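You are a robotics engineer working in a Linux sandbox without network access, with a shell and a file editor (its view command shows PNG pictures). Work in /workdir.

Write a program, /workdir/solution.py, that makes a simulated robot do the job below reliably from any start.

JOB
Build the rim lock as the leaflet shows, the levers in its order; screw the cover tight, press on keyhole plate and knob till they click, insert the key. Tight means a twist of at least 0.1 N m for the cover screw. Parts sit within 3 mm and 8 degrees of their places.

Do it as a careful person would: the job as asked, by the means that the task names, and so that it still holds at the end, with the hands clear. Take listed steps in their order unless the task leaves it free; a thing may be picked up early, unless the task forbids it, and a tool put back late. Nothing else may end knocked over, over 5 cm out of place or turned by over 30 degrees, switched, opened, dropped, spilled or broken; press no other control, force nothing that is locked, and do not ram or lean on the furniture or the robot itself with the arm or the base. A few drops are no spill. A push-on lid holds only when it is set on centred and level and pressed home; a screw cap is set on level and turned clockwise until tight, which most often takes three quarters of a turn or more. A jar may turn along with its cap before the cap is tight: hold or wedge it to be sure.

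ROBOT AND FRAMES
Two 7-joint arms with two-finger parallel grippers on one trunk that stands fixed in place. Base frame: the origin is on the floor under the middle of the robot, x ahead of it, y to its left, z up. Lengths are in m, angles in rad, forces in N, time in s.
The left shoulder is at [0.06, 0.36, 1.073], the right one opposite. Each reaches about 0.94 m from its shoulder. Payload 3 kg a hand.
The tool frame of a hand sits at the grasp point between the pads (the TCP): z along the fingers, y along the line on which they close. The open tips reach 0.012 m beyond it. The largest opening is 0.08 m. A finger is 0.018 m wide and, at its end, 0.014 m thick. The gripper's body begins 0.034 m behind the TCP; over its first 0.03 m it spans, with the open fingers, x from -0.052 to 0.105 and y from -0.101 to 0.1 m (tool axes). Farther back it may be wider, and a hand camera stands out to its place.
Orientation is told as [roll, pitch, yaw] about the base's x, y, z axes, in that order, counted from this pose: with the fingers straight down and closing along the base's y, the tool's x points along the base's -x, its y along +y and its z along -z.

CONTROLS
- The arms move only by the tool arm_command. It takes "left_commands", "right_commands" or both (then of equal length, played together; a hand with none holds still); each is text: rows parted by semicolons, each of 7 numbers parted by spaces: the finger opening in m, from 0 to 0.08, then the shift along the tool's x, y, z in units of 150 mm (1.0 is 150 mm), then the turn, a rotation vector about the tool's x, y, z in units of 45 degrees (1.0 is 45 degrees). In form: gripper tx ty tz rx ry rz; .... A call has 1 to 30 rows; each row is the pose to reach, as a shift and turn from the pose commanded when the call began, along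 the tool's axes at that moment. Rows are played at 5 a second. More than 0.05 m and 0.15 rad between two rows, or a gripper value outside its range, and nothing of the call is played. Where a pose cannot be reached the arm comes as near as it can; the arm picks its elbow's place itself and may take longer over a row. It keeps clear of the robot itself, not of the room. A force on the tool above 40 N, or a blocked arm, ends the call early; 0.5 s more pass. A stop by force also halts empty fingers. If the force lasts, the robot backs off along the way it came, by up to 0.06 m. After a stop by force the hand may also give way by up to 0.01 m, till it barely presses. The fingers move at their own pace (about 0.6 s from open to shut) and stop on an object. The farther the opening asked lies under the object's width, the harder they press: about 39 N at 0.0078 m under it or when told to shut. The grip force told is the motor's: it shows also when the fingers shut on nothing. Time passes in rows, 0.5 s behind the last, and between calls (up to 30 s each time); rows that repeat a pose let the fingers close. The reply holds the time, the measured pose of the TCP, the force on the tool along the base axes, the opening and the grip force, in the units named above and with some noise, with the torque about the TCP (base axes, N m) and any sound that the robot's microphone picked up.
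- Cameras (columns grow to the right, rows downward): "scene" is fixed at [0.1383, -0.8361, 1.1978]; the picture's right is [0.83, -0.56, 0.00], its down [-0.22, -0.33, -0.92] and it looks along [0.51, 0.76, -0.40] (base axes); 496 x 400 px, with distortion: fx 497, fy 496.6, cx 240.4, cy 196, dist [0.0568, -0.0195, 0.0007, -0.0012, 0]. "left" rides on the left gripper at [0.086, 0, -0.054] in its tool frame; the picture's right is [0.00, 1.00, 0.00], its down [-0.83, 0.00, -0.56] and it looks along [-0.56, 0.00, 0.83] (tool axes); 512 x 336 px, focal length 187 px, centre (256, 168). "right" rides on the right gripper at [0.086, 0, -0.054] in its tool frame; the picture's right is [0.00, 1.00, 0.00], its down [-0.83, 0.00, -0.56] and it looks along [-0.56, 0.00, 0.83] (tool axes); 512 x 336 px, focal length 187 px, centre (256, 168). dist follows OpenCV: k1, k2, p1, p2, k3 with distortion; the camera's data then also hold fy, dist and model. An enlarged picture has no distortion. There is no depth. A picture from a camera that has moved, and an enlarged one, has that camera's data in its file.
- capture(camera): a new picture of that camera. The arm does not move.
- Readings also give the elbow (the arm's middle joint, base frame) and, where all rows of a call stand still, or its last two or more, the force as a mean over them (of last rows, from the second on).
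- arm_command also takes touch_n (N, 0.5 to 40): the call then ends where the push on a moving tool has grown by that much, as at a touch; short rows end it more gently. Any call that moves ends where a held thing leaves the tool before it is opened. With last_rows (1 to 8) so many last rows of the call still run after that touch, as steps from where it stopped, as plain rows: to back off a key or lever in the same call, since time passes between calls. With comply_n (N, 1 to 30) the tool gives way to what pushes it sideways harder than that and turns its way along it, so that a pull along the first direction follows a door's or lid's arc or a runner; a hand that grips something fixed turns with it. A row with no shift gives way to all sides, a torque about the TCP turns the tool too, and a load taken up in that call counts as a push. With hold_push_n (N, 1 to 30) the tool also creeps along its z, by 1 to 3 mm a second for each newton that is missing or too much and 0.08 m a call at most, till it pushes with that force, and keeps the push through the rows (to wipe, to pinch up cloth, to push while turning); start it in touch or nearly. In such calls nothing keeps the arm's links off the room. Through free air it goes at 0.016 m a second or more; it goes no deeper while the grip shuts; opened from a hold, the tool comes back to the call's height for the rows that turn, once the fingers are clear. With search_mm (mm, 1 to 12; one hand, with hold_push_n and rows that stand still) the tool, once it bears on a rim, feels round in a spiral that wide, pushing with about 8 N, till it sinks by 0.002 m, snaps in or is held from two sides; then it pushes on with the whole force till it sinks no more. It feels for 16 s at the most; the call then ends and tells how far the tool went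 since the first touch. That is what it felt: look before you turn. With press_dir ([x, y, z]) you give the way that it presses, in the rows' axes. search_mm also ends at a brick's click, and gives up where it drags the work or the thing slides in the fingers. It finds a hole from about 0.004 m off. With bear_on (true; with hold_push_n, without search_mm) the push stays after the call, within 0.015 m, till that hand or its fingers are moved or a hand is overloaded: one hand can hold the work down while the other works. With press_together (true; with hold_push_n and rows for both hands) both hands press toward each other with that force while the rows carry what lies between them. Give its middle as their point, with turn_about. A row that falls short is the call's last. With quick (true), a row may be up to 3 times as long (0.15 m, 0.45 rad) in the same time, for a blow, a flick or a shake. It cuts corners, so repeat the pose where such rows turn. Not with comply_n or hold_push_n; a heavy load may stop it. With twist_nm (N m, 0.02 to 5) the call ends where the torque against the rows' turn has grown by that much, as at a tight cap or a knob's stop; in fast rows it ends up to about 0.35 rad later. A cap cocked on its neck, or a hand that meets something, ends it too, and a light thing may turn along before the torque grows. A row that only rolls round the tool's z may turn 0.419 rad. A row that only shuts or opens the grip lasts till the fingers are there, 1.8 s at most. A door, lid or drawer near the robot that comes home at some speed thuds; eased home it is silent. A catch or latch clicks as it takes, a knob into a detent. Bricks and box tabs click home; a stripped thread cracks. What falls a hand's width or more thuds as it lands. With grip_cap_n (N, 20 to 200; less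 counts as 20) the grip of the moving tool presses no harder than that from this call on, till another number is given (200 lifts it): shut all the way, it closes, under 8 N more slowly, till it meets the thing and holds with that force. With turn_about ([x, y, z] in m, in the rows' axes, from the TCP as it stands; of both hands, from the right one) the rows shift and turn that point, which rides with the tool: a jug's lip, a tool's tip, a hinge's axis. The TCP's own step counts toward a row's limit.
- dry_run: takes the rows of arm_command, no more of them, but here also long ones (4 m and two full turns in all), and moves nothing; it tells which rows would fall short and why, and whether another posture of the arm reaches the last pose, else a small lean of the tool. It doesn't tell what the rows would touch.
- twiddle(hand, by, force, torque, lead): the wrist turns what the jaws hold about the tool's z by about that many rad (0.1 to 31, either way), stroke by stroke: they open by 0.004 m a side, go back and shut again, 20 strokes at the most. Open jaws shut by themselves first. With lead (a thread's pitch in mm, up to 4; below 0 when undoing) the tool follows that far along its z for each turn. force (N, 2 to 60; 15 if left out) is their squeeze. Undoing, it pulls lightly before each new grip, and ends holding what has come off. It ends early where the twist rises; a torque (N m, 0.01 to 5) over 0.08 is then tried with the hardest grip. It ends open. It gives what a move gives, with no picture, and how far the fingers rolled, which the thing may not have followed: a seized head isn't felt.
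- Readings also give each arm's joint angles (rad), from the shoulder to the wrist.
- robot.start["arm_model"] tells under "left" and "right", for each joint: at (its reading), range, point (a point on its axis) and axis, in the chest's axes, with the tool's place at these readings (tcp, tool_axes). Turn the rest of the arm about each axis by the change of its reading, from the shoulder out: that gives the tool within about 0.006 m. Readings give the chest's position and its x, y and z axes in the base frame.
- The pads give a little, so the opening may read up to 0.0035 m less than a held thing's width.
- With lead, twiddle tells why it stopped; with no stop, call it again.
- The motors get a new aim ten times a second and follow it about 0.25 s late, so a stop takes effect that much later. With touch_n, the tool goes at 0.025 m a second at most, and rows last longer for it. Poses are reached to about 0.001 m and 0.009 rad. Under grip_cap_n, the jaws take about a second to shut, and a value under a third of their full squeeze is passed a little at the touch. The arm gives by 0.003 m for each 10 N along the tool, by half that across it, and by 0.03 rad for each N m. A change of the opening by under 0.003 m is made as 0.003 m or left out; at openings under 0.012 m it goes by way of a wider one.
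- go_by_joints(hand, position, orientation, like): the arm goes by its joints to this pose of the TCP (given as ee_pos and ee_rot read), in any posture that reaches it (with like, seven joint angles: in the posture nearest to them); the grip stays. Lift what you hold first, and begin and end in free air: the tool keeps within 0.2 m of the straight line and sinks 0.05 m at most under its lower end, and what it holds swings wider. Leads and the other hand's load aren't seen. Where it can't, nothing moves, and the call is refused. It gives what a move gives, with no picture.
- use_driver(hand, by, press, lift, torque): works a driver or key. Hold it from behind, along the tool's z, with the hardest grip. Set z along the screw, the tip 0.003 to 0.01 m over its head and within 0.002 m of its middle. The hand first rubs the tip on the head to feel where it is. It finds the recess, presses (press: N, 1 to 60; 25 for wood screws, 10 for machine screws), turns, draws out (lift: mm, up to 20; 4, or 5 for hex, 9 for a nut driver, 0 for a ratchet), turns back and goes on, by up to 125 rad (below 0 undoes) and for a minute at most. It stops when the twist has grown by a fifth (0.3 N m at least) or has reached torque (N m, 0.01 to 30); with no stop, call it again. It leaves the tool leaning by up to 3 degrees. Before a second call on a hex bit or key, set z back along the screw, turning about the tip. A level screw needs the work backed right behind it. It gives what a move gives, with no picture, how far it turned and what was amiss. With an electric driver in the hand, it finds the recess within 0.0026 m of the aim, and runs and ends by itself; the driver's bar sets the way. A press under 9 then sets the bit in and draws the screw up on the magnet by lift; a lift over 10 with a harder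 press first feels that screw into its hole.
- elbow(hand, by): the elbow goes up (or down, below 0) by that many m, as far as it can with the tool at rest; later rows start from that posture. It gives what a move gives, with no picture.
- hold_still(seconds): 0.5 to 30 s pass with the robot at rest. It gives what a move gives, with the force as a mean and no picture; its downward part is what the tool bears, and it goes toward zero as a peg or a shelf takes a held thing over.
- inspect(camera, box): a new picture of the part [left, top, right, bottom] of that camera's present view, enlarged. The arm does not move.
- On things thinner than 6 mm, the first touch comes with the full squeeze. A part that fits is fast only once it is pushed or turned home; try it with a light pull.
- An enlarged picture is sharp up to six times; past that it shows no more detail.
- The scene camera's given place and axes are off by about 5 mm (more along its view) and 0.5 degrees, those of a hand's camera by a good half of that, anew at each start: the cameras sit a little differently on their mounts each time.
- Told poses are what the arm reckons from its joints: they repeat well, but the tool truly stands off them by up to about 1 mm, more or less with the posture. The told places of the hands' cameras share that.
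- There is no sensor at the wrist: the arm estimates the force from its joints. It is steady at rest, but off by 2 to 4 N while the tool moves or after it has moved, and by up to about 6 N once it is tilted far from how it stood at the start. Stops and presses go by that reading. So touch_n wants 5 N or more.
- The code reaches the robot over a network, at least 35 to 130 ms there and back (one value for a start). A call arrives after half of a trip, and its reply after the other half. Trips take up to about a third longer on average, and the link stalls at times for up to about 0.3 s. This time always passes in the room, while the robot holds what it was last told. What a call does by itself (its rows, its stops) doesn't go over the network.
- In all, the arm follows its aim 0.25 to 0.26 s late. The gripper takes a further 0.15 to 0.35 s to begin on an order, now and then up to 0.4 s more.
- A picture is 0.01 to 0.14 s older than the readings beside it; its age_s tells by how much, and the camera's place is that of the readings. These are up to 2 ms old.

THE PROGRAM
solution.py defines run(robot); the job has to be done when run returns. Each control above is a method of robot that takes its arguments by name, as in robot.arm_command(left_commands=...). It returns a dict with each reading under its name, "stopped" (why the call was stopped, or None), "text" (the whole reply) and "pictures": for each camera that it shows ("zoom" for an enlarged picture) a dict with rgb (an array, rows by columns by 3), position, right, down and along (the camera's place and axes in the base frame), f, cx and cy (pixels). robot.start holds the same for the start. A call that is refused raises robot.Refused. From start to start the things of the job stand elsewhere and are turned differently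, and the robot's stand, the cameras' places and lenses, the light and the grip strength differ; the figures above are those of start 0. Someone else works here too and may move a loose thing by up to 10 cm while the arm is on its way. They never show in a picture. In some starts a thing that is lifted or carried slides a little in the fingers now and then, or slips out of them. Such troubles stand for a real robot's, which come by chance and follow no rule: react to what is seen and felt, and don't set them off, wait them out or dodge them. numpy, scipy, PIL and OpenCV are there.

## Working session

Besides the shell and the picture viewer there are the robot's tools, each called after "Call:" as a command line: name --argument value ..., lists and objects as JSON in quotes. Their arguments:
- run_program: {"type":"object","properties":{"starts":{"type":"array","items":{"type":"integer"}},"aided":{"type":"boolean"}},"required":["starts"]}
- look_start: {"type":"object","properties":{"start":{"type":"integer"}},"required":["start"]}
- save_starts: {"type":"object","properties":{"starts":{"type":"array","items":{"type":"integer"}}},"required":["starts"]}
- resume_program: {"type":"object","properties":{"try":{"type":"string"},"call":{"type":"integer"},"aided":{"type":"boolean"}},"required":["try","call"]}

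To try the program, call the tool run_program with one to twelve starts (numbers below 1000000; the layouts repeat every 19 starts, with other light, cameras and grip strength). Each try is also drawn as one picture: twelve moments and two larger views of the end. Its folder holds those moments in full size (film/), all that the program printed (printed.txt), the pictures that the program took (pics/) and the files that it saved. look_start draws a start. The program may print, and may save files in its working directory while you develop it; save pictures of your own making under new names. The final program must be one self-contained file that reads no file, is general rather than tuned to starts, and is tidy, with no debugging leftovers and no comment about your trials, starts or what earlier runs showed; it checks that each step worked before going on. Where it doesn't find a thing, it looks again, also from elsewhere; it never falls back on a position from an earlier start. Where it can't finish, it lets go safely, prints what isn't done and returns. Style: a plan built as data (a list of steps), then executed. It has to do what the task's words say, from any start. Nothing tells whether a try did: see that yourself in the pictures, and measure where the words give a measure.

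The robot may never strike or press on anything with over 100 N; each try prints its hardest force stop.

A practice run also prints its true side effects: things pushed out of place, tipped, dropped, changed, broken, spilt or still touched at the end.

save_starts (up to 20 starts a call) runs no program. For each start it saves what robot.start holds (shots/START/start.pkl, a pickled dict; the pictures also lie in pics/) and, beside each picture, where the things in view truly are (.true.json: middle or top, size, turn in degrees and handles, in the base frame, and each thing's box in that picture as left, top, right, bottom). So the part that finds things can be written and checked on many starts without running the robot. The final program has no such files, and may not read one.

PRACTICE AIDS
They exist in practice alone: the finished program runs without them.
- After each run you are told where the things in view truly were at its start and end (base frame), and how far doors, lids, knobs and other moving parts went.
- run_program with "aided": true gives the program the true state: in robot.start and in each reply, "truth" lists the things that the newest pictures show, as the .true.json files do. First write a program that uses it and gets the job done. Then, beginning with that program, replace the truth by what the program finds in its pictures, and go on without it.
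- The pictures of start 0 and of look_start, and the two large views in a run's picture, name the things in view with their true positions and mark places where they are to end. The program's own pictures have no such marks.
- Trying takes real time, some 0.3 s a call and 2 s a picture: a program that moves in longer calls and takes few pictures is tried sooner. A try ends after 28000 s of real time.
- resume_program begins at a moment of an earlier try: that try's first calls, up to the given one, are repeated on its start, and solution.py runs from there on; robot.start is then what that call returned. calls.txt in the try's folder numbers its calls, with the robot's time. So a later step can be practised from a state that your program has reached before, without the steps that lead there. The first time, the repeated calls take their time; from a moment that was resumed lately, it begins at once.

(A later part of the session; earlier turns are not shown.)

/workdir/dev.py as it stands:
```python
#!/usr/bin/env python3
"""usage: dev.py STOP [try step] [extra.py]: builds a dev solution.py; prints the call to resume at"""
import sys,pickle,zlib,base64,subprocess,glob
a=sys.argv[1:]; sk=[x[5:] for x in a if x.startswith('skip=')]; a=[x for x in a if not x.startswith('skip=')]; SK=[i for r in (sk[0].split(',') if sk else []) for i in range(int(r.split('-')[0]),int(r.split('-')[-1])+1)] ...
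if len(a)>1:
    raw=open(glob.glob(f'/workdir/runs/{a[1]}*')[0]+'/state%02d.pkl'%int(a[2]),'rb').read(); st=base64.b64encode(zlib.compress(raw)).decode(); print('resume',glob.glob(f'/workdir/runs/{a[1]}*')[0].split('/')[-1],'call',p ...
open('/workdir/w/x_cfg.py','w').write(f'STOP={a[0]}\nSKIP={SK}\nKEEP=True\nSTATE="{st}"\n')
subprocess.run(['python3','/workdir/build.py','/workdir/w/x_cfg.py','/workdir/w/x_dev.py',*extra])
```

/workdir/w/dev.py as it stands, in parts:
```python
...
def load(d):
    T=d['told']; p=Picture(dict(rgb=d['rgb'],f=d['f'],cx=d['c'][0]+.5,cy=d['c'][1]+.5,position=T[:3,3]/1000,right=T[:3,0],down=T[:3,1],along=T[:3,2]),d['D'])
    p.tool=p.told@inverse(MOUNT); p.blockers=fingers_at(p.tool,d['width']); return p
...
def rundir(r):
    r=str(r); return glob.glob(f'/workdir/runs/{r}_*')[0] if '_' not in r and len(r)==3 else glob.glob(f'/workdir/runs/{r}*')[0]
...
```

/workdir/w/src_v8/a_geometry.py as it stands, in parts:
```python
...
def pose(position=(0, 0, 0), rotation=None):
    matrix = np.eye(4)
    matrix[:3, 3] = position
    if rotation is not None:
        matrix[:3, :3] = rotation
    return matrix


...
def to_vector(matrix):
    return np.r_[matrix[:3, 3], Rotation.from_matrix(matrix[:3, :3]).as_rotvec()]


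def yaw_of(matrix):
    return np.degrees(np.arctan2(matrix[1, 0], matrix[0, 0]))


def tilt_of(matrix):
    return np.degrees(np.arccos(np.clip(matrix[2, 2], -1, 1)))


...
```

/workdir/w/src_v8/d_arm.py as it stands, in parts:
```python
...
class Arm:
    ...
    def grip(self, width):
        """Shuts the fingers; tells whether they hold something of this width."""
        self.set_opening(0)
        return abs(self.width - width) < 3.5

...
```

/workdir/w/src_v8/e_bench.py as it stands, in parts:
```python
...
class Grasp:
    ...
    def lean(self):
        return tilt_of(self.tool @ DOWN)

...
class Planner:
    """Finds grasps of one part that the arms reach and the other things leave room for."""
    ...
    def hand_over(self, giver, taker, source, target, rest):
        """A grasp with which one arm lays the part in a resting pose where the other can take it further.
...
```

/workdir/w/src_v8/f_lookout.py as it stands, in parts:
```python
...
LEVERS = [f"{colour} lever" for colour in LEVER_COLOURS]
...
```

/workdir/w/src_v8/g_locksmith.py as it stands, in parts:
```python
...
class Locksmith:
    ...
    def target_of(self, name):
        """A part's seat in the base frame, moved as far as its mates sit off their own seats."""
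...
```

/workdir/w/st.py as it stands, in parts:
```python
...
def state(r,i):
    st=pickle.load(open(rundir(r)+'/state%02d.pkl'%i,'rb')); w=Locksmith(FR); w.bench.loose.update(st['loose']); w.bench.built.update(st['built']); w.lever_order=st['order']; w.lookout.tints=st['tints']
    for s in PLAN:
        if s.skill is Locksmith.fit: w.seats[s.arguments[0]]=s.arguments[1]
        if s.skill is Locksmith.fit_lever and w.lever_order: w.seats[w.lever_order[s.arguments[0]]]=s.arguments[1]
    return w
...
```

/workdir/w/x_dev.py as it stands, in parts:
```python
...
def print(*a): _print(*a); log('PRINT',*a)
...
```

```bash
cd /workdir; cat w/lg.sh w/x_dev.py; ls runs | tail -30; cat w/st.py; cat w/dev.py
```

```text
#!/bin/bash
# usage: lg.sh try from_step [to_step]: compact log
awk -v a=$2 -v b=${3:-$2} '/^STEP/{on=($2>=a&&$2<=b)} on' /workdir/runs/$1*/log.txt | sed -E "s/arm_com //; s/ +/ /g; s/\[ /[/g; s/ \]/]/g; s/\{'touch_n': ([0-9]+)(.0)?\}/T\1/; s/stopped in row ([0-9]+) \((\w+) hand\): the force on the tool changed by as much as was asked[^|]*/TOUCH@\1/; s/rows=/r/" | sed -E "s/ (left|right)_mean force: \[[^]]*\]( \|)?//g" | sed -E "s/ ?stops so far: [0-9]+, the hardest at [0-9]+ N( \|)?//" | cut -c1-${W:-170}
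import pickle,time,base64,zlib,re,sys
np.set_printoptions(suppress=True,linewidth=200,precision=2)
LOG=open('log.txt','w'); T0=time.time(); SPENT={}; CAP=[100*60]
_print=print
def log(*a): _print(*a,file=LOG,flush=True)
TN={'case':'rim lock case','bolt':'dead bolt','latch':'bevelled latch','follower':'brass follower','cover':'black lock cover','rose':'brass rose','spring':'latch spring','link':'copper link','snib':'snib slide','spindle':'square spindle','key':'long door key'}
class Counting:
    def __init__(s,r,n): s.r,s.n,s.start,s.truth,s.t=r,n,r.start,{},0; s.Refused=r.Refused
    def __getattr__(s,k):
        f=getattr(s.r,k)
        def g(**kw):
            if time.time()-T0>CAP[0]: CAP[0]=1e9; raise TimeoutError('real time cap')
            t0=time.time()
            try: o=f(**kw)
            except s.Refused as e: log('  REFUSED',k,e); raise
            s.n+=1; SPENT[k]=SPENT.get(k,0)+time.time()-t0
            tr=o.get('truth') or []
            for t in (tr.get('things',[]) if isinstance(tr,dict) else tr):
                p=s.truth.get(t['name']); s.truth[t['name']]=t
                if p is None or np.abs(np.subtract(p['centre'],t['centre'])).max()>.0025 or abs(wrap(p['yaw']-t['yaw']))>3 or abs(p['tilt']-t['tilt'])>3: log('    TRUE',t['name'],np.array(t['centre'])*1e3,t['yaw'],t['tilt'])
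            if k not in('inspect','capture'):
                h='left' if 'left_commands' in kw or kw.get('hand')=='left' else 'right'; s.t=o.get('t',0)
                extra=[l for l in o['text'].split('\n') if not re.match(r'(t:|(left|right)_(ee|wrist|moment|grip|grasp|joint|elbow)|chest|\w+ joints allow)',l)]
                log('  #%d %s %s rows=%d %s p=%s w=%.1f F=%s t=%.0f %s'%(s.n,k[:7],h[0],kw.get(h+'_commands','').count(';')+1,{a:b for a,b in kw.items() if 'commands' not in a} or '',np.array(o[h+'_ee_pos'])*1e3,o[h+'_gripper_width']*1e3,np.array(o[h+'_wrist_force']).round(1),s.t,' | '.join(extra)[:400]))
                if k=='use_driver': log('DRIVER stopped=',o['stopped'],{q:o[q] for q in o if not q.startswith(('left_','right_','chest','text','pictures','truth','stopped'))},o['right_moment'],np.degrees(o['right_ee_rot']),'real',round(time.time()-t0)); log('TEXT',' | '.join(extra))
            return o
        return g
NF=[0]; _bf=best_fit
def kname(s): return next((n for n,k in KINDS.items() if k.shape is s),'closed' if s is CLOSED_CASE.shape else 'PALM' if s is PALM else 'FINGER')
def best_fit(pictures,shape,guesses,doubt,**o):
    f=_bf(pictures,shape,guesses,doubt,**o); name=kname(shape).split()[-1]; NF[0]+=1
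    d=to_vector(inverse(guesses[0])@f.pose); who=sys._getframe(1).f_code.co_name
    if who=='follow': who=sys._getframe(2).f_code.co_name
    if who=='in_lock': who=sys._getframe(3).f_code.co_name
    log('  fit%d %s %s p=%s yaw %.1f tilt %.1f share %.2f n %d d0=%s %s'%(NF[0],who,name,f.pose[:3,3],yaw_of(f.pose),tilt_of(f.pose),f.share,f.count,d[:3],np.degrees(d[3:])))
    if KEEP and (who!='view_lock' or f.share<.6): pickle.dump(dict(name=name,pics=[dict(rgb=cv2.imencode('.jpg',p.rgb,[1,95,cv2.IMWRITE_JPEG_SAMPLING_FACTOR,cv2.IMWRITE_JPEG_SAMPLING_FACTOR_444])[1],f=p.focal,c=p.centre,camera=p.camera,blockers=[(kname(s),T) for s,T in p.blockers]) for p in pictures],guesses=guesses,doubt=doubt,o=o,pose=f.pose),open('fit%03d.pkl'%NF[0],'wb'))
    return f
def snapshot(w,i):
    st=dict(i=i,n=w.robot.n,loose=w.bench.loose,built=w.bench.built,order=w.lever_order,tints=w.lookout.tints,clicked=w.clicked,homes=w.homes,holder=w.holder and w.holder.side,held=w.held,grasp=w.held and {k:getattr(w.grasp,k) for k in('tool','source','target','opening')},arms=[{k:getattr(a,k) for k in('aim','opening','correction','offset')} for a in(w.left,w.right)])
    pickle.dump(st,open('state%02d.pkl'%i,'wb'))
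def restore(w,st):
    fix=lambda D:{k:from_vector(to_vector(v)) for k,v in D.items()}
    w.bench.loose.update(fix(st['loose'])); w.bench.built.update(fix(st['built'])); w.lever_order=st['order']; w.lookout.tints=st.get('tints',{}); w.clicked=st.get('clicked',set()); w.homes=st.get('homes',{})
    if st.get('held'): w.held=st['held']; w.holder=getattr(w,st['holder']); w.grasp=Grasp(KINDS[w.held].grips[0],**st['grasp'])
    w.right.read(w.robot.hold_still(seconds=0.5)); o=w.robot.hold_still(seconds=0.5)
    for a,d in zip((w.left,w.right),st['arms']): a.__dict__.update(d); a.read(o); np.abs(a.aim-a.pose).max()>2 and (print("REPLAY OFF",(a.aim-a.pose)[:3,3]),setattr(a,'aim',a.pose))
    for s in PLAN:
        if s.skill is Locksmith.fit: w.seats[s.arguments[0]]=s.arguments[1]
        if s.skill is Locksmith.fit_lever and w.lever_order: w.seats[w.lever_order[s.arguments[0]]]=s.arguments[1]
def print(*a): _print(*a); log('PRINT',*a)
def run(robot):
    st=pickle.loads(zlib.decompress(base64.b64decode(STATE))) if STATE else None
    w=Locksmith(Counting(robot,st['n'] if st else 0))
    if st: restore(w,st)
    log('BEGIN',time.strftime('%H:%M:%S')); fails=0
    for i in range(st['i'] if st else 0,min(STOP,len(PLAN))):
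        if i in SKIP: continue
        log('STEP',i,PLAN[i].label,'real',round(time.time()-T0),'cpu',round(time.process_time()),{k:round(v) for k,v in SPENT.items()})
        try: ok=w.attempt(PLAN[i])
        except Exception: import traceback; print('CRASH',traceback.format_exc()[-500:]); ok=False; fails-=i>1
        if not ok:
            print('FAILED',i); fails+=1
            if i<2 or fails>1 or CAP[0]>1e8: break
            try: w.put_back()
            except Setback as e: print(e)
        snapshot(w,i+1)
    if 'after' in globals(): after(w)
    w.stand_back(); log('END',time.strftime('%H:%M:%S'),{k:round(v) for k,v in SPENT.items()})
    _print('end',time.strftime('%H:%M'),round(time.time()-T0),'s')
034_start24
034_start25
034_start26
034_start27
034_start28
034_start29
034_start30
034_start31
035_start20
035_start22
036_start20
036_start21
036_start27
036_start29
037_start20
037_start21
037_start27
037_start29
038_start48
038_start49
038_start50
038_start51
038_start52
038_start53
038_start54
038_start55
038_start56
038_start57
038_start58
038_start59
from dev import *
class FR: start={f'{s}_{k}':v for s in('left','right') for k,v in dict(ee_rot=[0,0,0],ee_pos=[.6,0,1],gripper_width=.08,wrist_force=[0,0,0]).items()}; Refused=RuntimeError
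def state(r,i):
    st=pickle.load(open(rundir(r)+'/state%02d.pkl'%i,'rb')); w=Locksmith(FR); w.bench.loose.update(st['loose']); w.bench.built.update(st['built']); w.lever_order=st['order']; w.lookout.tints=st['tints']
    for s in PLAN:
        if s.skill is Locksmith.fit: w.seats[s.arguments[0]]=s.arguments[1]
        if s.skill is Locksmith.fit_lever and w.lever_order: w.seats[w.lever_order[s.arguments[0]]]=s.arguments[1]
    return w
def top(b,k=0.75,extra=(),label=''):
    r=Relief(b.bodies()+list(extra),0.0); h=r.heights[int(80/r.cell):int(530/r.cell),int(170/r.cell):int(1200/r.cell)]*r.STEP
    im=cv2.applyColorMap(np.clip(np.sqrt(h)*28,0,255).astype(np.uint8),cv2.COLORMAP_TURBO)[::-1,::-1]
    im=cv2.resize(im,None,fx=k*r.cell,fy=k*r.cell,interpolation=cv2.INTER_AREA); cv2.putText(im,label,(4,16),0,.55,(255,255,255),1); return im
if __name__=='__main__':
    T=[top(state(a.split(':')[0],int(a.split(':')[1])).bench,label=a) for a in sys.argv[1:]]
    show(pad([pad(T[i:i+2],1) for i in range(0,len(T),2)],0),1560)
import sys,pickle,json,glob,time; sys.path.insert(0,'/workdir/src')
from h_plan import *
np.set_printoptions(suppress=True,linewidth=170,precision=2)
def pad(L,ax):
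    m=max(i.shape[1-ax] for i in L)
    return np.concatenate([np.pad(i,[(0,m-i.shape[0]) if ax==1 else (0,0),(0,m-i.shape[1]) if ax==0 else (0,0),(0,0)]) for i in L],ax)
def show(im,w=1500,name='v'):
    k=min(1,w/im.shape[1],1400/im.shape[0]); cv2.imwrite(f'/workdir/w/{name}.png',cv2.resize(im,None,fx=k,fy=k,interpolation=cv2.INTER_AREA))
def bgr(p): return np.ascontiguousarray((255*(p.rgb[:,:,::-1]/255.)**0.75).astype(np.uint8))
def load(d):
    T=d['told']; p=Picture(dict(rgb=d['rgb'],f=d['f'],cx=d['c'][0]+.5,cy=d['c'][1]+.5,position=T[:3,3]/1000,right=T[:3,0],down=T[:3,1],along=T[:3,2]),d['D'])
    p.tool=p.told@inverse(MOUNT); p.blockers=fingers_at(p.tool,d['width']); return p
def draw(p,sh,O,im=None,col=(0,0,255)):
    if im is None: im=bgr(p)
    for q in p.project(apply(O,p.edges_of(sh,O)[0])): cv2.circle(im,tuple((q*8).round().astype(int)),6,col,-1,cv2.LINE_AA,3)
    return im
def truth(s):
    d={}
    for f in glob.glob(f'/workdir/shots/{s%19}/pics/*.true.json'):
        for t in json.load(open(f))['things']: d[t['name']]=t
    return d
def loadfit(r,n):
    d=pickle.load(open(rundir(r)+'/fit%03d.pkl'%n,'rb')); P=[]
    for q in d['pics']:
        T=q['camera']; p=Picture(dict(rgb=cv2.imdecode(q['rgb'],1),f=q['f'],cx=q['c'][0]+.5,cy=q['c'][1]+.5,position=T[:3,3]/1000,right=T[:3,0],down=T[:3,1],along=T[:3,2]))
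        p.blockers=[({'PALM':PALM,'FINGER':FINGER,'closed':CLOSED_CASE.shape}.get(n) or KINDS[n].shape,T) for n,T in q['blockers']]; P.append(p)
    return P,d
def rundir(r):
    r=str(r); return glob.glob(f'/workdir/runs/{r}_*')[0] if '_' not in r and len(r)==3 else glob.glob(f'/workdir/runs/{r}*')[0]
def shape_of(n): return CLOSED_CASE.shape if n=='closed' else next(k.shape for m,k in KINDS.items() if m.endswith(n))
```

```bash
cd /workdir; cat src/c_vision.py
```

```text
from a_geometry import *

# ----------------------------------------------------------------------------
# Finding a shape's pose from the edges in pictures
# ----------------------------------------------------------------------------


class Picture:
    """One picture with its camera's pose; `blockers` lists the (shape, pose) pairs in the way."""

    DIRECTIONS = 12
    FAINT = 0.04

    def __init__(self, data, correction=np.eye(4)):
        self.rgb, self.focal = data["rgb"], float(data["f"])
        self.centre = np.array([data["cx"], data["cy"]], np.float32) - 0.5
        axes = Rotation.from_matrix(np.c_[data["right"], data["down"], data["along"]])
        self.told = pose(1000 * np.asarray(data["position"]), axes.as_matrix())
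        self.camera = self.told @ correction
        self.blockers = []
        image = cv2.GaussianBlur(np.sqrt(self.rgb.astype(np.float32) + 6), (0, 0), 0.9)
        self.gx = cv2.Sobel(image, cv2.CV_32F, 1, 0, scale=1 / 8)
        self.gy = cv2.Sobel(image, cv2.CV_32F, 0, 1, scale=1 / 8)
        self._distances = None

    def pixels(self, local):
        return self.centre + local[..., :2] * (self.focal / np.maximum(local[..., 2:], 1))

    def project(self, points):
        return self.pixels(apply(inverse(self.camera), points))

    def inside(self, pixels, border=2):
        size = np.array(self.rgb.shape[1::-1])
        return ((pixels >= border) & (pixels <= size - 1 - border)).all(-1)

    def on_plane(self, pixels, z):
        """Where the rays through these pixels meet the level plane at height z."""
        rays = np.c_[(np.atleast_2d(pixels) - self.centre) / self.focal,
                     np.ones(len(np.atleast_2d(pixels)))] @ self.camera[:3, :3].T
        return self.camera[:3, 3] + rays * ((z - self.camera[2, 3]) / rays[:, 2:])

    def unblocked(self, points, margin=0.5):
        free = self.inside(self.project(points))
        for shape, place in self.blockers:
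            back = inverse(place)
            free[free] = ~shape.hides(apply(back, points[free]),
                                      apply(back, self.camera[:3, 3]), margin)
        return free

    def edges_of(self, shape, place):
        """The shape's edge points that show here, and their normals in the picture."""
        shown = shape.seen_from(apply(inverse(place), self.camera[:3, 3]))
        shown = shown[self.unblocked(apply(place, shape.points[shown]))]
        points = shape.points[shown]
        along = (self.project(apply(place, points + 0.05 * shape.tangents[shown]))
                 - self.project(apply(place, points)))
        length = np.linalg.norm(along, axis=1)
        keep = length > 0.3 * np.max(length, initial=0)
        return points[keep], unit(along[keep]) @ np.array([[0.0, 1.0], [-1.0, 0.0]])

    def nearest_edges(self, pixels, normals, reach):
        """Offset along each normal to the best edge within reach (px), and its strength."""
        steps = np.arange(-int(reach) - 2, int(reach) + 3)
        where = (pixels[:, None] + steps[None, :, None] * normals[:, None]).astype(np.float32)
        gx, gy = (cv2.remap(g, where[..., 0], where[..., 1], cv2.INTER_LINEAR)
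                  for g in (self.gx, self.gy))
        nx, ny = normals[:, 0, None, None], normals[:, 1, None, None]
        across = np.linalg.norm(gx * nx + gy * ny, axis=2)
        along = np.linalg.norm(gx * ny - gy * nx, axis=2)[:, 1:-1]
        before, here, after = across[:, :-2], across[:, 1:-1], across[:, 2:]
        peak = (here > before) & (here >= after) & (here > self.FAINT) & (along < 0.6 * here)
        offset = steps[1:-1] + 0.5 * (before - after) / np.minimum(before - 2 * here + after, -1e-6)
        strength = np.where(peak, here / (here + 0.15), 0)
        best = (strength * np.exp(-2 * (offset / (reach + 1)) ** 2)).argmax(1)
        rows = np.arange(len(pixels))
        return offset[rows, best], strength[rows, best]

    def edge_distances(self):
        """For each direction, a map of the distance (px) to the nearest edge of that direction."""
        if self._distances is None:
            xx, yy, xy = ((a * b).sum(2) for a, b in
                          ((self.gx, self.gx), (self.gy, self.gy), (self.gx, self.gy)))
            angle = 0.5 * np.arctan2(2 * xy, xx - yy)
            size = np.sqrt(0.5 * (xx + yy + np.hypot(xx - yy, 2 * xy)))
            floor = max(0.09, 3.5 * float(np.median(size)))
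            dx, dy = ((400 * size * f(angle)).astype(np.int16) for f in (np.cos, np.sin))
            edges = cv2.Canny(dx, dy, 400 * floor, 640 * floor, L2gradient=True) > 0
            maps = []
            for k in range(self.DIRECTIONS):
                fits = edges & (np.abs(wrap(np.degrees(angle) - 180 * k / self.DIRECTIONS, 180)) < 16)
                maps.append(cv2.distanceTransform((~fits).astype(np.uint8), cv2.DIST_L2, 3))
            self._distances = np.minimum(maps, 1000)
        return self._distances


def resampled(source, target, size):
    """A picture as another lens at the same place would show it, and which pixels it covers."""
    scale = target["f"] / source["f"]
    offset = [target[key] - scale * source[key] + (scale - 1) / 2 for key in ("cx", "cy")]
    mapping = np.c_[scale * np.eye(2), offset]
    rgb = source["rgb"].astype(np.float32)
    covered = cv2.warpAffine(np.ones(rgb.shape[:2], np.uint8), mapping, size, flags=cv2.INTER_NEAREST)
    return cv2.warpAffine(rgb, mapping, size, borderMode=cv2.BORDER_REPLICATE), covered > 0


def grid(*spans):
    """All shifts on a grid; each span is (reach, step) for one axis."""
    axes = [np.arange(-(reach // step), reach // step + 1) * step for reach, step in spans]
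    shifts = np.stack(np.meshgrid(*axes, indexing="ij"), -1).reshape(-1, len(spans))
    return np.pad(shifts, ((0, 0), (0, 3 - len(spans))))


def edge_support(picture, shape, place, shifts, slack):
    """For each shift of the place: how many of the shape's edge points meet an edge, and of how many."""
    points, normals = picture.edges_of(shape, place)
    total = len(points)
    if not total:
        return np.zeros(len(shifts)), 0
    maps = picture.edge_distances()
    local = apply(inverse(picture.camera) @ place, points).astype(np.float32)
    moves = (shifts @ picture.camera[:3, :3]).astype(np.float32)
    which = np.round(np.arctan2(normals[:, 1], normals[:, 0]) / np.pi * len(maps)).astype(int) % len(maps)
    spread = max(1.0, slack * picture.focal / np.median(local[:, 2]))
    support, kept = np.zeros(len(shifts)), np.arange(len(shifts))
    for count in (24, 160):
        some = np.unique(np.linspace(0, total - 1, count).astype(int))
        pixels = np.rint(picture.pixels(local[some] + moves[kept, None])).astype(np.int32)
        u = np.clip(pixels[..., 0], 0, maps.shape[2] - 1)
        v = np.clip(pixels[..., 1], 0, maps.shape[1] - 1)
        near = 1 / (1 + (maps[which[some], v, u] / spread) ** 2) ** 2
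        mean = np.where((u == pixels[..., 0]) & (v == pixels[..., 1]), near, 0.15).mean(1)
        support[kept] = mean * (0.8 if count == 24 else 1)
        kept = kept[np.argsort(-mean)[:150 + len(shifts) // 30]]
    return support * total, total


def best_guesses(pictures, shape, places, shifts, slack, count=4):
    """Tries every shift (base axes) of every place; gives the best poses that differ."""
    scores = np.zeros((len(places), len(shifts)), np.float32)
    for row, place in enumerate(places):
        support, totals = zip(*(edge_support(picture, shape, place, shifts, slack) for picture in pictures))
        scores[row] = sum(support) / (sum(totals) + 10)
    guesses = []
    probe = shape.corners[:: 1 + len(shape.corners) // 20]
    for index in np.argsort(-scores, axis=None)[:100 * count]:
        row, column = np.unravel_index(index, scores.shape)
        guess = pose(shifts[column]) @ places[row]
        if all(np.abs(apply(guess, probe) - apply(other, probe)).max() > 2.5 * slack
               for other in guesses):
            guesses.append(guess)
        if len(guesses) == count:
            break
    return guesses


class Fit:
    """A fitted pose; `share` is the part of the expected edges that was found."""

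    def __init__(self, place, share, count):
        self.pose, self.share, self.count = place, share, count
        self.score = share * count / (count + 20)


def refine(pictures, shape, guess, doubt, reaches=(2.0, 1.2, 0.8, 0.5, 0.35, 0.3),
           prior=None, frame=np.eye(4)):
    """Pulls the shape onto the edges.

    `doubt` gives the spread (mm, degrees) round the prior pose, along and about the axes of
    `frame`, which is given in the shape's frame.
    """
    anchor = (guess if prior is None else prior) @ frame
    stiffness = 1 / np.r_[doubt[:3], np.radians(doubt[3:])] ** 2
    place, back = guess @ frame, inverse(frame)
    share, count = 0.0, 0
    for reach in reaches:
        slopes, misses, weights, limits = [], [], [], []
        for picture in pictures:
            points, normals = picture.edges_of(shape, place @ back)
            if not len(points):
                continue
            points = apply(back, points)
            view = inverse(picture.camera) @ place
            local = apply(view, points)
            scale = picture.focal / local[:, 2]
            offset, strength = picture.nearest_edges(picture.pixels(local), normals,
                                                     max(1.0, reach * np.median(scale)))
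            pull = np.c_[normals, -(normals * local[:, :2]).sum(1) / local[:, 2]] @ view[:3, :3]
            slopes.append(np.c_[pull, np.cross(points, pull)])
            misses.append(offset / scale)
            weights.append(strength / (0.2 ** 2 + (1.0 / scale) ** 2))
            limits.append(np.maximum(reach, 1.5 / scale))
        if not slopes:
            return Fit(guess, 0.0, 0)
        slope, miss, weight, limit = map(np.concatenate, (slopes, misses, weights, limits))
        weight *= min(1, 60 / max(np.count_nonzero(weight), 1))
        drift, step = to_vector(inverse(anchor) @ place), np.zeros(6)
        for _ in range(5):
            trust = weight / (1 + ((miss - slope @ step) / (0.4 * limit)) ** 2) ** 2
            step = np.linalg.solve(slope.T @ (slope * trust[:, None]) + np.diag(stiffness),
                                   slope.T @ (trust * miss) - stiffness * drift)
        place = place @ from_vector(step)
        found = (weight > 0) & (np.abs(miss - slope @ step) < 0.7 * limit)
        share, count = found.mean(), int(found.sum())
    return Fit(place @ back, share, count)


def best_fit(pictures, shape, guesses, doubt, favour=0.0, **options):
    """The best of the fits from these guesses; another has to beat the first one's score by `favour`."""
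    fits = [refine(pictures, shape, guess, doubt, **options) for guess in guesses]
    return max(fits, key=lambda fit: fit.score + favour * (fit is fits[0]))


def search(picture, kind, area, heights, rests=(np.eye(4),), count=6):
    """Fits of a kind of thing anywhere in an area (x0, x1, y0, y1), the best first."""
    shape = kind.shape
    slack = float(np.clip(shape.radius / 14, 1.5, 6))
    step = np.degrees(2 * slack / shape.radius)
    cells = np.maximum(np.round(np.diff(area)[::2] / max(170, 2.5 * shape.radius)), 1).astype(int)
    reach = np.diff(area)[::2] / cells / 2
    shifts = grid((reach[0] + slack, 1.5 * slack), (reach[1] + slack, 1.5 * slack))
    places = []
    for rest in rests:
        period = kind.period if tilt_of(rest) % 180 < 1 else 360
        yaws = np.linspace(0, period, int(period / step) + 1, endpoint=False)
        centred = shift(*-apply(rest, shape.middle)[:2]) @ rest
        places += [flat(area[0] + (2 * i + 1) * reach[0], area[2] + (2 * j + 1) * reach[1], z, yaw) @ centred
                   for i in range(cells[0]) for j in range(cells[1]) for z in heights for yaw in yaws]
    reaches = (2 * slack, 1.5 * slack, slack, 1.2, 0.8, 0.6)
    fits = [refine([picture], shape, guess, [10, 10, 0.5, 0.2, 0.2, 10], reaches, frame=level_frame(guess))
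            for guess in best_guesses([picture], shape, places, shifts, slack, count)]
    return sorted(fits, key=lambda fit: -fit.score)


def level_frame(place):
    """The base's axes, told in the frame of a thing at this pose."""
    return pose(rotation=place[:3, :3].T)
```

```bash
cd /workdir; grep -h "PRINT\|^STEP" runs/038_start57/log.txt | cut -c1-140 | awk '{print}' | head -70; W=190 w/lg.sh 038_start57 10 | grep -v fit_among | head -70
```

```text
STEP 0 find the parts real 0 cpu 1 {}
STEP 1 read the leaflet real 79 cpu 16 {'arm_command': 22, 'inspect': 24, 'capture': 7}
STEP 2 draw the rack into reach real 95 cpu 17 {'arm_command': 32, 'inspect': 27, 'capture': 8}
STEP 3 draw the case into reach real 95 cpu 17 {'arm_command': 32, 'inspect': 27, 'capture': 8}
STEP 4 fit the follower real 136 cpu 17 {'arm_command': 72, 'inspect': 28, 'capture': 8}
STEP 5 fit the latch real 259 cpu 20 {'arm_command': 182, 'inspect': 39, 'capture': 8}
PRINT fit the latch: the latch slipped out of the left hand
STEP 6 fit the snib real 466 cpu 35 {'arm_command': 338, 'inspect': 69, 'capture': 12}
STEP 7 fit the spring real 538 cpu 38 {'arm_command': 396, 'inspect': 81, 'capture': 12}
STEP 8 fit the bolt real 610 cpu 42 {'arm_command': 452, 'inspect': 92, 'capture': 12}
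PRINT fit the bolt: the bolt slipped out of the left hand
PRINT fit the bolt: the fingers met something on their way to the bolt
STEP 9 fit the link real 935 cpu 78 {'arm_command': 684, 'inspect': 139, 'capture': 16}
STEP 10 fit lever 1 real 1011 cpu 81 {'arm_command': 744, 'inspect': 151, 'capture': 16}
STEP 11 fit lever 2 real 1149 cpu 86 {'arm_command': 863, 'inspect': 165, 'capture': 16}
PRINT fit lever 2: the fingers did not shut on the yellow lever
STEP 12 fit lever 3 real 1264 cpu 100 {'arm_command': 938, 'inspect': 185, 'capture': 18}
STEP 13 fit lever 4 real 1335 cpu 103 {'arm_command': 993, 'inspect': 197, 'capture': 18}
PRINT fit lever 4: the fingers did not shut on the blue lever
PRINT fit lever 4: no way to take the blue lever to its place
PRINT fit lever 4: the blue lever was not found
PRINT fit lever 4: the blue lever was not found
PRINT fit lever 4: the blue lever was not found
PRINT fit lever 4: the blue lever was not found
PRINT fit lever 4: the blue lever was not found
PRINT fit lever 4: the blue lever was not found
PRINT FAILED 13
STEP 14 fit lever 5 real 1666 cpu 207 {'arm_command': 1142, 'inspect': 248, 'capture': 31}
PRINT fit lever 5: the fingers did not shut on the white lever
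PRINT fit lever 5: the fingers did not shut on the white lever
PRINT fit lever 5: the fingers did not shut on the white lever
PRINT fit lever 5: the fingers did not shut on the white lever
PRINT fit lever 5: the fingers did not shut on the white lever
PRINT fit lever 5: the fingers did not shut on the white lever
PRINT fit lever 5: the fingers did not shut on the white lever
PRINT fit lever 5: the fingers did not shut on the white lever
PRINT FAILED 14
STEP 10 fit lever 1 real 1011 cpu 81 {'arm_command': 744, 'inspect': 151, 'capture': 16}
 #355 r r20 p=[590. -406.5 930.3] w=12.5 F=[-2.8 -1.4 -1.4] t=547 
 #356 r r4 p=[579.5 -430.6 930.5] w=12.5 F=[-0.8 -2.2 0.4] t=549
 #357 l r16 p=[679.7 156.6 851.8] w=80.1 F=[-0.3 -3.2 -1.1] t=553 
 #358 l r1 p=[679.7 156.6 851.8] w=38.3 F=[-0.4 -3.2 -1.1] t=554
 #359 l r12 T12 p=[679.6 157.1 800.3] w=38.3 F=[0.1 -0.3 0.9] t=557 
 fit151 check lever p=[684.29 174.68 756.1] yaw -101.4 tilt 0.1 share 0.79 n 284 d0=[0.51 1.07 0.08] [-0.04 0.07 0.12]
 #361 l r3 p=[680.2 157. 783.9] w=38.3 F=[-1.4 -1.2 -0.5] t=558 
 #362 l r10 T7 p=[680. 156.5 768.7] w=38.3 F=[0.3 -1.7 0.7] t=561 
 #363 l r1 p=[680. 156.5 768.6] w=24.9 F=[0.3 -1.7 0.7] t=562
 TRUE red lever [689. 52. 769.] -180.0 1
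 #364 l r17 p=[696.9 51.8 780.1] w=24.9 F=[-1.7 1. -1.6] t=566
 TRUE red lever [689. 52. 750.] 180.0 1
 #365 l r6 T12 p=[697.4 51.7 760.8] w=24.9 F=[-0.9 -0.4 1.5] t=568 
 TRUE red lever [689. 52. 742.] 180.0 0
 #366 l r6 T7 p=[696.9 51.9 752.6] w=24.9 F=[-0.4 -1.2 1.1] t=570 
 #367 l r1 p=[696.9 52. 752.3] w=32.8 F=[-1.3 -1.1 2.8] t=571
 #368 l r5 p=[697.1 51.7 781.9] w=32.8 F=[-1.2 0. -0.9] t=573 
 #369 l r20 p=[629.4 269.1 932.2] w=32.8 F=[1.5 -0.9 -0.3] t=577 
 #370 l r14 p=[579.8 430.4 933.8] w=32.8 F=[1.7 -0.2 -0.2] t=581
 #371 r r20 p=[697.6 49. 847.2] w=12.5 F=[-1.1 -1.2 2.1] t=585 
 #372 r r1 p=[697.6 49. 847.2] w=32.6 F=[-1. -1.1 2.2] t=586
 #373 r r15 T12 p=[697.1 48.5 780.8] w=32.6 F=[-0.5 -3.7 -1.6] t=590 
 fit152 check lever p=[715.4 51.65 740.26] yaw 179.6 tilt 0.0 share 0.83 n 292 d0=[1.6 -1.65 0.26] [0.01 0.03 -0.35]
 #375 r r3 p=[695.6 50.4 764.8] w=32.6 F=[-2.6 -2.9 -0.2] t=591 
 #376 r r10 T7 p=[696. 50.2 752.3] w=32.6 F=[-0.2 -1.5 0.4] t=594 TOUCH@10
 #377 r r1 p=[696. 50.4 752.4] w=24.9 F=[-1.5 -1.7 0.4] t=595
 TRUE red lever [733. -98. 783.] -70.0 0
 #378 r r20 p=[730. -91. 793.8] w=24.9 F=[-2. 0.7 -0.9] t=600 
 #379 r r2 p=[730. -90.9 793.8] w=24.9 F=[-2.1 0.5 -1.1] t=601
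 TRUE red lever [733. -98. 779.] -70.0 0
 #380 r r2 T12 p=[730.2 -90.8 789.9] w=24.9 F=[-2.3 -2. 0.3] t=602 
 #381 l r18 p=[568.5 113.2 852.5] w=32.8 F=[0.4 1.5 0.] t=606 
 #382 l r1 p=[568.4 113.1 852.5] w=80.1 F=[0.4 1.5 0.] t=607
 fit153 view_lock case p=[743.84 -87.37 743.25] yaw -69.2 tilt 0.2 share 0.84 n 634 d0=[-0.13 -0.27 -0.] [-0.06 0.09 -0.01]
 fit154 view_lock case p=[743.14 -88.39 742.5] yaw -69.3 tilt 0.0 share 0.83 n 1000 d0=[0.71 -1.01 -0.75] [-0.1 -0.24 -0.03]
 fit155 in_hand lever p=[723.93 -71.96 777.69] yaw -69.2 tilt 0.4 share 0.67 n 363 d0=[0.78 0.37 -0.07] [0.02 0.08 0.24]
 TRUE red lever [732. -98. 776.] -70.0 0
 #387 r r3 p=[729.1 -90.7 787.2] w=24.9 F=[-2.1 -1.6 0.5] t=610 
 TRUE red lever [731. -98. 751.] -70.0 0
 #388 r r17 T7 p=[729.1 -90.8 761.5] w=24.9 F=[-4.2 -2.8 0.8] t=614 TOUCH@17
 #389 r r1 p=[728.8 -90.8 761.5] w=27.5 F=[-3.4 -2.3 0.8] t=616
 #390 r r5 p=[728.8 -90.9 792.1] w=27.5 F=[-1.9 -4. 0.7] t=617 
 fit156 view_lock case p=[743.96 -87.4 743.15] yaw -69.2 tilt 0.2 share 0.83 n 633 d0=[0.07 0.1 -0.11] [-0.05 -0.02 0.01]
 fit157 view_lock case p=[743.19 -88.36 742.46] yaw -69.3 tilt 0.0 share 0.83 n 1086 d0=[0.63 -1.06 -0.68] [-0.05 -0.21 -0.07]
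 fit158 sits lever p=[723.48 -71.27 749.21] yaw -70.1 tilt 0.4 share 0.76 n 423 d0=[-0.36 0.57 -0.01] [0.27 -0. -0.86]
```

```bash
cd /workdir; W=190 w/lg.sh 038_start57 11 | grep -v fit_among | head -34; echo ....;  W=190 w/lg.sh 038_start57 13 | grep -v fit_among | head -24; echo ....; W=190 w/lg.sh 038_start57 14 | grep -v fit_among | head -50; grep "TRUE.*lever\|TRUE.*tray" runs/038_start57/log.txt | head -12
```

```text
STEP 11 fit lever 2 real 1149 cpu 86 {'arm_command': 863, 'inspect': 165, 'capture': 16}
 #395 r r20 p=[590. -409.9 930.4] w=27.5 F=[-1.8 -1.5 -0.6] t=624 
 #396 r r4 p=[580.8 -431.4 930.9] w=27.5 F=[0.5 -0.9 2.3] t=626
 #397 l r16 p=[756. 246.6 853.9] w=80.1 F=[-0.5 1.5 -0.1] t=629
 #398 l r1 p=[756.1 246.6 854.] w=38.5 F=[-0.5 1.4 0.] t=631
 #399 l r12 T12 p=[756.8 246.3 802.4] w=38.5 F=[0.4 -1.4 0.] t=634 
 fit159 check lever p=[761.51 265.66 756.12] yaw -101.4 tilt 0.1 share 0.77 n 275 d0=[-0.03 0.91 0.08] [-0.03 0.08 0.05]
 #401 l r3 p=[757.4 245.9 786.4] w=38.5 F=[-2.4 -1.5 0.1] t=636 
 #402 l r10 T7 p=[757.7 245.5 770.8] w=38.5 F=[0.4 -1.1 -0.2] t=638 
 #403 l r1 p=[757.7 245.5 771.1] w=0.0 F=[-0.3 -0.5 0.5] t=639
 #404 l r1 p=[757.7 245.5 771.] w=38.1 F=[0. -0.6 -0.5] t=640
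 #405 l r2 p=[757.8 245.6 802.8] w=38.1 F=[-0.2 1.4 -1.9] t=641 
PRINT fit lever 2: the fingers did not shut on the yellow lever
 #406 l r20 p=[710.1 206.7 958.6] w=38.1 F=[0.5 0. -0.3] t=646 
 #407 l r8 p=[693.6 195.1 958.8] w=38.1 F=[0.3 -0.4 -1.] t=648
 #408 l r1 p=[693.6 195.1 958.8] w=79.6 F=[0.3 -0.4 -0.9] t=650
 #416 l r14 p=[687.9 270.9 958.7] w=79.6 F=[-1.4 -0.4 -0.5] t=654 
 #424 l r16 p=[725.7 -86.1 852.] w=79.6 F=[-0.4 -0.6 -0.8] t=669 
 #426 l r16 p=[719.4 -95.3 851.6] w=79.6 F=[-1.6 0.5 -1.8] t=673
 fit217 confirm lever p=[722.94 -72.57 747.29] yaw -70.4 tilt 0.9 share 0.70 n 154 d0=[3.03 0.36 -3.23] [0.51 -0.6 0.]
 #428 l r20 p=[580.6 430. 934.3] w=79.6 F=[-0.9 0.3 -0.3] t=678
 #429 l r1 p=[580.6 430.1 934.3] w=79.6 F=[-1. 0.4 -0.1] t=679
 #430 r r16 p=[722.9 -73.2 859.1] w=27.5 F=[-1.8 -3.4 0.5] t=683 
 #431 l r18 p=[567.7 112. 853.] w=79.6 F=[0.2 0.4 -1.5] t=687 
 fit218 view_lock case p=[742.49 -88.55 743.11] yaw -69.2 tilt 0.1 share 0.83 n 842 d0=[0.55 -1.78 -0.03] [-0.03 -0.09 -0.01]
 fit219 view_lock case p=[742.92 -88.55 742.57] yaw -69.3 tilt 0.1 share 0.81 n 1115 d0=[0.15 0.4 -0.55] [-0.05 -0.09 -0.07]
 fit220 sits lever p=[720.76 -72.34 751.33] yaw -69.5 tilt 1.1 share 0.50 n 313 d0=[-0.87 -0.58 -0.83] [-0.11 0.95 -0.27]
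....
STEP 13 fit lever 4 real 1335 cpu 103 {'arm_command': 993, 'inspect': 197, 'capture': 18}
 #459 r r20 p=[589.9 -409.9 930.2] w=27.7 F=[-2.1 -2.3 -1.] t=730 
 #460 r r4 p=[579.9 -430.3 930.] w=27.7 F=[-1.1 -0.5 1.9] t=732
 #461 l r16 p=[701.1 258.3 853.9] w=79.6 F=[-1.2 -0.7 -1.3] t=736
 #462 l r1 p=[701. 258.3 853.9] w=37.8 F=[-1.2 -0.8 -1.3] t=737
 #463 l r12 T12 p=[700.7 258.1 803.4] w=37.8 F=[-0.1 -1. 0.3] t=740 
 fit228 check lever p=[704.77 276.95 756.] yaw -101.4 tilt 0.5 share 0.69 n 247 d0=[0.74 0.28 -0.16] [-0.02 0.06 0.5]
 fit229 check lever p=[704.81 277.14 756.46] yaw -101.4 tilt 0.5 share 0.75 n 275 d0=[0.55 0.28 0.3] [-0.37 0.95 0.46]
 #465 l r3 p=[701. 257.9 787.6] w=37.8 F=[-0.2 -1.1 0.4] t=743 
 #466 l r10 T7 p=[700.4 257.5 771.6] w=37.8 F=[-0.9 -0.7 1.5] t=745 
 #467 l r1 p=[700.4 257.5 771.6] w=0.0 F=[-0.9 -0.6 1.6] t=747
 #468 l r1 p=[700.4 257.5 771.6] w=38.1 F=[-0.8 -0.6 1.6] t=748
 #469 l r2 p=[700.9 258.2 803.4] w=38.1 F=[-0.5 -0.6 -2.2] t=749 
PRINT fit lever 4: the fingers did not shut on the blue lever
 #470 l r20 p=[653.3 218.9 959.1] w=38.1 F=[-0.5 -0.4 -0.2] t=753 
 #471 l r8 p=[637.4 206.5 958.9] w=38.1 F=[0. 0.1 -1.5] t=756
 #472 l r1 p=[637.5 206.5 958.9] w=80.1 F=[0.1 0.1 -1.5] t=758
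 #480 l r14 p=[631.6 281.8 959.3] w=80.1 F=[-0.6 -2.1 -0.1] t=762 
 #488 l r10 p=[691.6 257.5 853.3] w=80.1 F=[-1.3 0.2 -0.3] t=775 
 #490 l r16 p=[689.3 246.6 853.8] w=80.1 F=[0.7 -0.1 -2.1] t=779
 fit285 confirm lever p=[704.06 277.28 756.16] yaw -101.5 tilt 1.0 share 0.60 n 468 d0=[-0.15 -0.06 -0.9] [-0.16 -0.04 -0.13]
 #492 l r19 p=[725.1 -84.9 851.9] w=80.1 F=[1.4 -1. -0.1] t=784
 #494 l r16 p=[718.4 -93.8 852.2] w=80.1 F=[-0.1 0.1 0.4] t=788
 fit286 confirm lever p=[723.4 -72.99 749.64] yaw -70.6 tilt 3.4 share 0.70 n 96 d0=[5.26 1.28 -5.49] [-3.35 -0.39 -1.28]
....
STEP 14 fit lever 5 real 1666 cpu 207 {'arm_command': 1142, 'inspect': 248, 'capture': 31}
 #590 r r16 p=[580.3 -430.8 930.4] w=79.6 F=[-0.1 -2. -1.] t=930 
 #591 l r20 p=[737.4 143.5 879.9] w=80.1 F=[0.9 0.1 -1.7] t=934 
 #592 l r2 p=[737.5 143.5 852.8] w=80.1 F=[-0.1 -0.5 -0.6] t=935 
 #593 l r1 p=[737.6 143.6 852.9] w=37.8 F=[-0.1 -0.7 -0.6] t=937
 #594 l r12 T12 p=[737.3 144.2 802.5] w=37.8 F=[0.1 -0.3 0.1] t=940 
 fit460 check lever p=[740.6 163.82 756.37] yaw -100.9 tilt 0.3 share 0.80 n 287 d0=[-0.41 -0.6 0.09] [0. -0.04 0.52]
 #596 l r3 p=[736.2 143.8 786.4] w=37.8 F=[-0.5 -2.4 0.1] t=941 
 #597 l r10 T7 p=[736.3 144.5 770.6] w=37.8 F=[-1.6 -1.3 -0.1] t=944 
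 #598 l r1 p=[736.3 144.5 771.1] w=0.0 F=[-0.9 -0.7 1.9] t=945
 #599 l r1 p=[736.2 144.5 769.9] w=38.1 F=[-0.3 -0.1 0.5] t=946
 #600 l r2 p=[736.5 143.8 802.9] w=38.1 F=[-0.4 -2.1 -0.9] t=947 
PRINT fit lever 5: the fingers did not shut on the white lever
 #601 l r20 p=[681.9 111.7 958.3] w=38.1 F=[0.2 -1.5 -0.3] t=952 
 #602 l r7 p=[667.6 102.1 958.3] w=38.1 F=[-0.7 -1.7 -0.6] t=954
 #603 l r1 p=[667.6 102.1 958.3] w=80.1 F=[-0.7 -1.8 -0.5] t=956
 #611 l r14 p=[672. 177.7 958.8] w=80.1 F=[0.9 -1.9 -1.9] t=960 
 #619 l r10 p=[730.4 144.8 853.2] w=80.1 F=[-0.1 -0.8 -0.5] t=968 
 #621 l r16 p=[726.5 133.2 853.4] w=80.1 F=[-0.4 -1.7 -2.1] t=972 
 fit510 confirm lever p=[741.98 163.45 755.76] yaw -101.5 tilt 0.2 share 0.58 n 451 d0=[-0.11 0.43 -1.32] [-1.18 -0.41 -0.9]
 #623 l r20 p=[738. 143.3 852.9] w=80.1 F=[0.4 -3.6 -1.1] t=977 
 #624 l r2 p=[738. 143.3 852.8] w=80.1 F=[0.5 -3.6 -1.1] t=978
 #625 l r1 p=[738. 143.3 852.8] w=37.6 F=[0.5 -3.6 -1.1] t=979
 #626 l r12 T12 p=[737.9 143.1 802.9] w=37.6 F=[-1.9 -0.9 0.5] t=982 
 fit511 check lever p=[742.57 163.38 756.52] yaw -100.9 tilt 0.2 share 0.78 n 281 d0=[-0.05 0.59 0.04] [-0.01 0. 0.64]
 #628 l r3 p=[738.4 142.6 786.1] w=37.6 F=[-0.5 -2. -0.1] t=984 
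 #629 l r10 T7 p=[738.5 143.3 771.1] w=37.6 F=[0.2 -2.1 -0.6] t=986 
 #630 l r1 p=[738.5 143.3 771.1] w=0.0 F=[0.2 -2.2 -0.5] t=988
 #631 l r1 p=[738.5 143.3 771.1] w=38.1 F=[0.5 -1.8 -1.] t=989
 #632 l r2 p=[738.5 142.8 802.9] w=38.1 F=[-1.2 -0.8 -1.7] t=990 
PRINT fit lever 5: the fingers did not shut on the white lever
 #633 l r15 p=[693.4 220.4 978.7] w=38.1 F=[-0.8 -2.1 -0.8] t=993
 #634 l r1 p=[693.4 220.4 978.7] w=80.1 F=[-0.7 -2.1 -0.8] t=995
 #642 l r14 p=[641.7 140.8 978.4] w=80.1 F=[1. -2. -0.6] t=999 
 #648 l r16 p=[730.4 144.2 853.4] w=80.1 F=[-0.1 -1.7 -0.4] t=1009 
 #650 l r16 p=[726.7 133.6 853.1] w=80.1 F=[0.4 -0.9 -0.5] t=1013
 fit561 confirm lever p=[741.42 163.6 756.1] yaw -100.8 tilt 0.7 share 0.60 n 474 d0=[-0.19 -0.88 -0.08] [-0.6 0.35 0.35]
 #652 l r20 p=[737.2 142.6 853.7] w=80.1 F=[-1.7 -0.8 0.5] t=1018 
 #653 l r2 p=[737.1 142.5 853.4] w=80.1 F=[-1.7 -0.7 0.6] t=1019
 #654 l r1 p=[737.1 142.5 853.5] w=38.3 F=[-1.7 -0.8 0.6] t=1021
 #655 l r12 T12 p=[737.5 143.4 801.9] w=38.3 F=[-1.1 -0.4 0.6] t=1024 
 fit562 check lever p=[742.56 163.19 756.22] yaw -100.9 tilt 0.6 share 0.78 n 279 d0=[0.2 1.2 0.08] [-0.03 -0.02 -0.09]
 #657 l r3 p=[738.5 143.4 786.3] w=38.3 F=[-1.4 -0.8 1.1] t=1025 
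 #658 l r10 T7 p=[738.5 143.4 770.4] w=38.3 F=[0.4 -1.1 1.5] t=1028 
 #659 l r1 p=[738.3 143.5 771.1] w=0.0 F=[0. -0.7 2.2] t=1029
 TRUE white lever [724. 139. 757.] -102.0 0
 #660 l r1 p=[738.5 143.4 771.3] w=37.8 F=[-0.3 0.2 2.9] t=1030
 #661 l r2 p=[738.6 143.6 802.6] w=38.1 F=[-0.3 0.9 -1.9] t=1031 
PRINT fit lever 5: the fingers did not shut on the white lever
 #662 l r20 p=[660.2 98.9 997.9] w=38.1 F=[-0.9 0.6 -2.2] t=1035 
    TRUE red lever [678. 149. 757.] -101.0 0
    TRUE yellow lever [755. 239. 757.] -101.0 0
    TRUE green lever [621. 160. 757.] -101.0 0
    TRUE blue lever [698. 251. 757.] -101.0 0
    TRUE white lever [735. 137. 757.] -101.0 0
    TRUE red lever [689.  52. 769.] -180.0 1
    TRUE red lever [689.  52. 750.] 180.0 1
    TRUE red lever [689.  52. 742.] 180.0 0
    TRUE red lever [733. -98. 783.] -70.0 0
    TRUE red lever [733. -98. 779.] -70.0 0
    TRUE red lever [732. -98. 776.] -70.0 0
    TRUE red lever [731. -98. 751.] -70.0 0
```

```bash
cd /workdir/w; cat > t1.py <<'E'
from st import *
for r in ['038_start57','038_start49','038_start50','038_start51']:
    for i in (1,5,10,11,12,13):
        try: st=pickle.load(open(rundir(r)+'/state%02d.pkl'%i,'rb'))
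        except Exception as e: continue
        print(r,i,st['arms'][0]['offset'],st['arms'][1]['offset'],to_vector(st['arms'][0]['correction'])*[1,1,1,57,57,57])
w=state('038_start57',11)
for n in LEVERS:
    if n in w.bench.loose:
        p=w.bench.pose(n); print(n,p[:3,3],yaw_of(p),tilt_of(p))
        g=Planner(w.bench,n).hand_over(w.left,w.right,p,w.target_of('yellow lever'),pose())
        if g: print('  grip',g.grip.x,g.grip.width,g.lean(),(g.source@g.tool)[:3,3],g.opening)
E
python3 t1.py
```

```text
038_start57 1 [-0.28 -1.1  -0.55] [ 0.07  0.99 -0.05] [ 1.21  3.69  0.64  0.03 -0.06  0.02]
038_start57 5 [-0.71 -0.63 -0.84] [ 0.    1.24 -0.02] [ 1.21  3.69  0.64  0.03 -0.06  0.02]
038_start57 10 [-0.26 -0.72 -0.52] [-0.01  0.86  0.19] [ 1.21  3.69  0.64  0.03 -0.06  0.02]
038_start57 11 [ 0.11 -0.86 -0.82] [-0.09  0.95 -0.05] [ 1.21  3.69  0.64  0.03 -0.06  0.02]
038_start57 12 [-0.12 -0.79 -0.63] [-0.08  0.44  0.94] [ 1.21  3.69  0.64  0.03 -0.06  0.02]
038_start57 13 [-0.25 -0.88 -0.78] [0.28 0.72 0.39] [ 1.21  3.69  0.64  0.03 -0.06  0.02]
038_start49 1 [ 0.41  0.87 -0.49] [-0.82 -0.63 -0.03] [ 1.81 -1.14 -2.66  0.1   0.   -0.17]
038_start49 5 [ 0.    1.14 -0.51] [-0.67 -0.64 -0.15] [ 1.81 -1.14 -2.66  0.1   0.   -0.17]
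038_start49 10 [ 0.48  0.94 -0.74] [-0.48 -0.81  0.05] [ 1.81 -1.14 -2.66  0.1   0.   -0.17]
038_start49 11 [-0.04  1.23 -0.75] [-0.44 -0.89 -0.  ] [ 1.81 -1.14 -2.66  0.1   0.   -0.17]
038_start50 1 [-0.84 -0.78 -0.4 ] [0.5  0.29 0.4 ] [ 1.96 -1.49 -1.82 -0.09 -0.03  0.02]
038_start50 5 [-1.02 -0.47 -0.74] [0.32 0.48 0.24] [ 1.96 -1.49 -1.82 -0.09 -0.03  0.02]
038_start50 10 [-1.33 -0.47 -0.62] [0.59 0.37 0.02] [ 1.96 -1.49 -1.82 -0.09 -0.03  0.02]
038_start50 11 [-0.78 -0.18 -0.09] [0.93 0.31 0.39] [ 1.96 -1.49 -1.82 -0.09 -0.03  0.02]
038_start50 12 [-0.97 -0.37 -0.41] [0.66 0.36 0.35] [ 1.96 -1.49 -1.82 -0.09 -0.03  0.02]
038_start50 13 [-0.96 -0.3  -0.33] [0.49 0.27 0.1 ] [ 1.96 -1.49 -1.82 -0.09 -0.03  0.02]
038_start51 1 [ 0.44  1.18 -0.53] [-0.58 -0.44 -0.06] [-2.27  0.57 -2.44 -0.01 -0.12 -0.08]
038_start51 5 [ 0.54  1.5  -0.72] [-0.63 -0.95  0.24] [-2.27  0.57 -2.44 -0.01 -0.12 -0.08]
038_start51 10 [ 0.27  1.16 -0.45] [-0.5  -0.64  0.06] [-2.27  0.57 -2.44 -0.01 -0.12 -0.08]
038_start51 11 [ 0.67  0.75 -0.55] [-0.47 -0.84 -0.04] [-2.27  0.57 -2.44 -0.01 -0.12 -0.08]
038_start51 12 [ 0.32  1.07 -0.74] [-0.03 -0.8  -0.05] [-2.27  0.57 -2.44 -0.01 -0.12 -0.08]
038_start51 13 [ 0.27  1.17 -0.73] [-0.32 -0.74  0.02] [-2.27  0.57 -2.44 -0.01 -0.12 -0.08]
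yellow lever [760.61 265.82 756.04] -101.5015985674042 0.011804515003739245
  grip 20 26 0.0 [756.62 246.22 768.84] 38
green lever [626.49 186.9  756.03] -101.4351175067752 0.004439289402710805
  grip 20 26 0.0 [622.53 167.3  768.84] 38
blue lever [704.33 276.91 755.99] -102.05272782000677 0.005287975192678496
  grip 20 26 0.0 [700.15 257.35 768.79] 38
white lever [740.1  163.97 756.03] -101.60792908590648 0.00995966880866783
  grip 20 26 0.0 [736.07 144.38 768.83] 38
```

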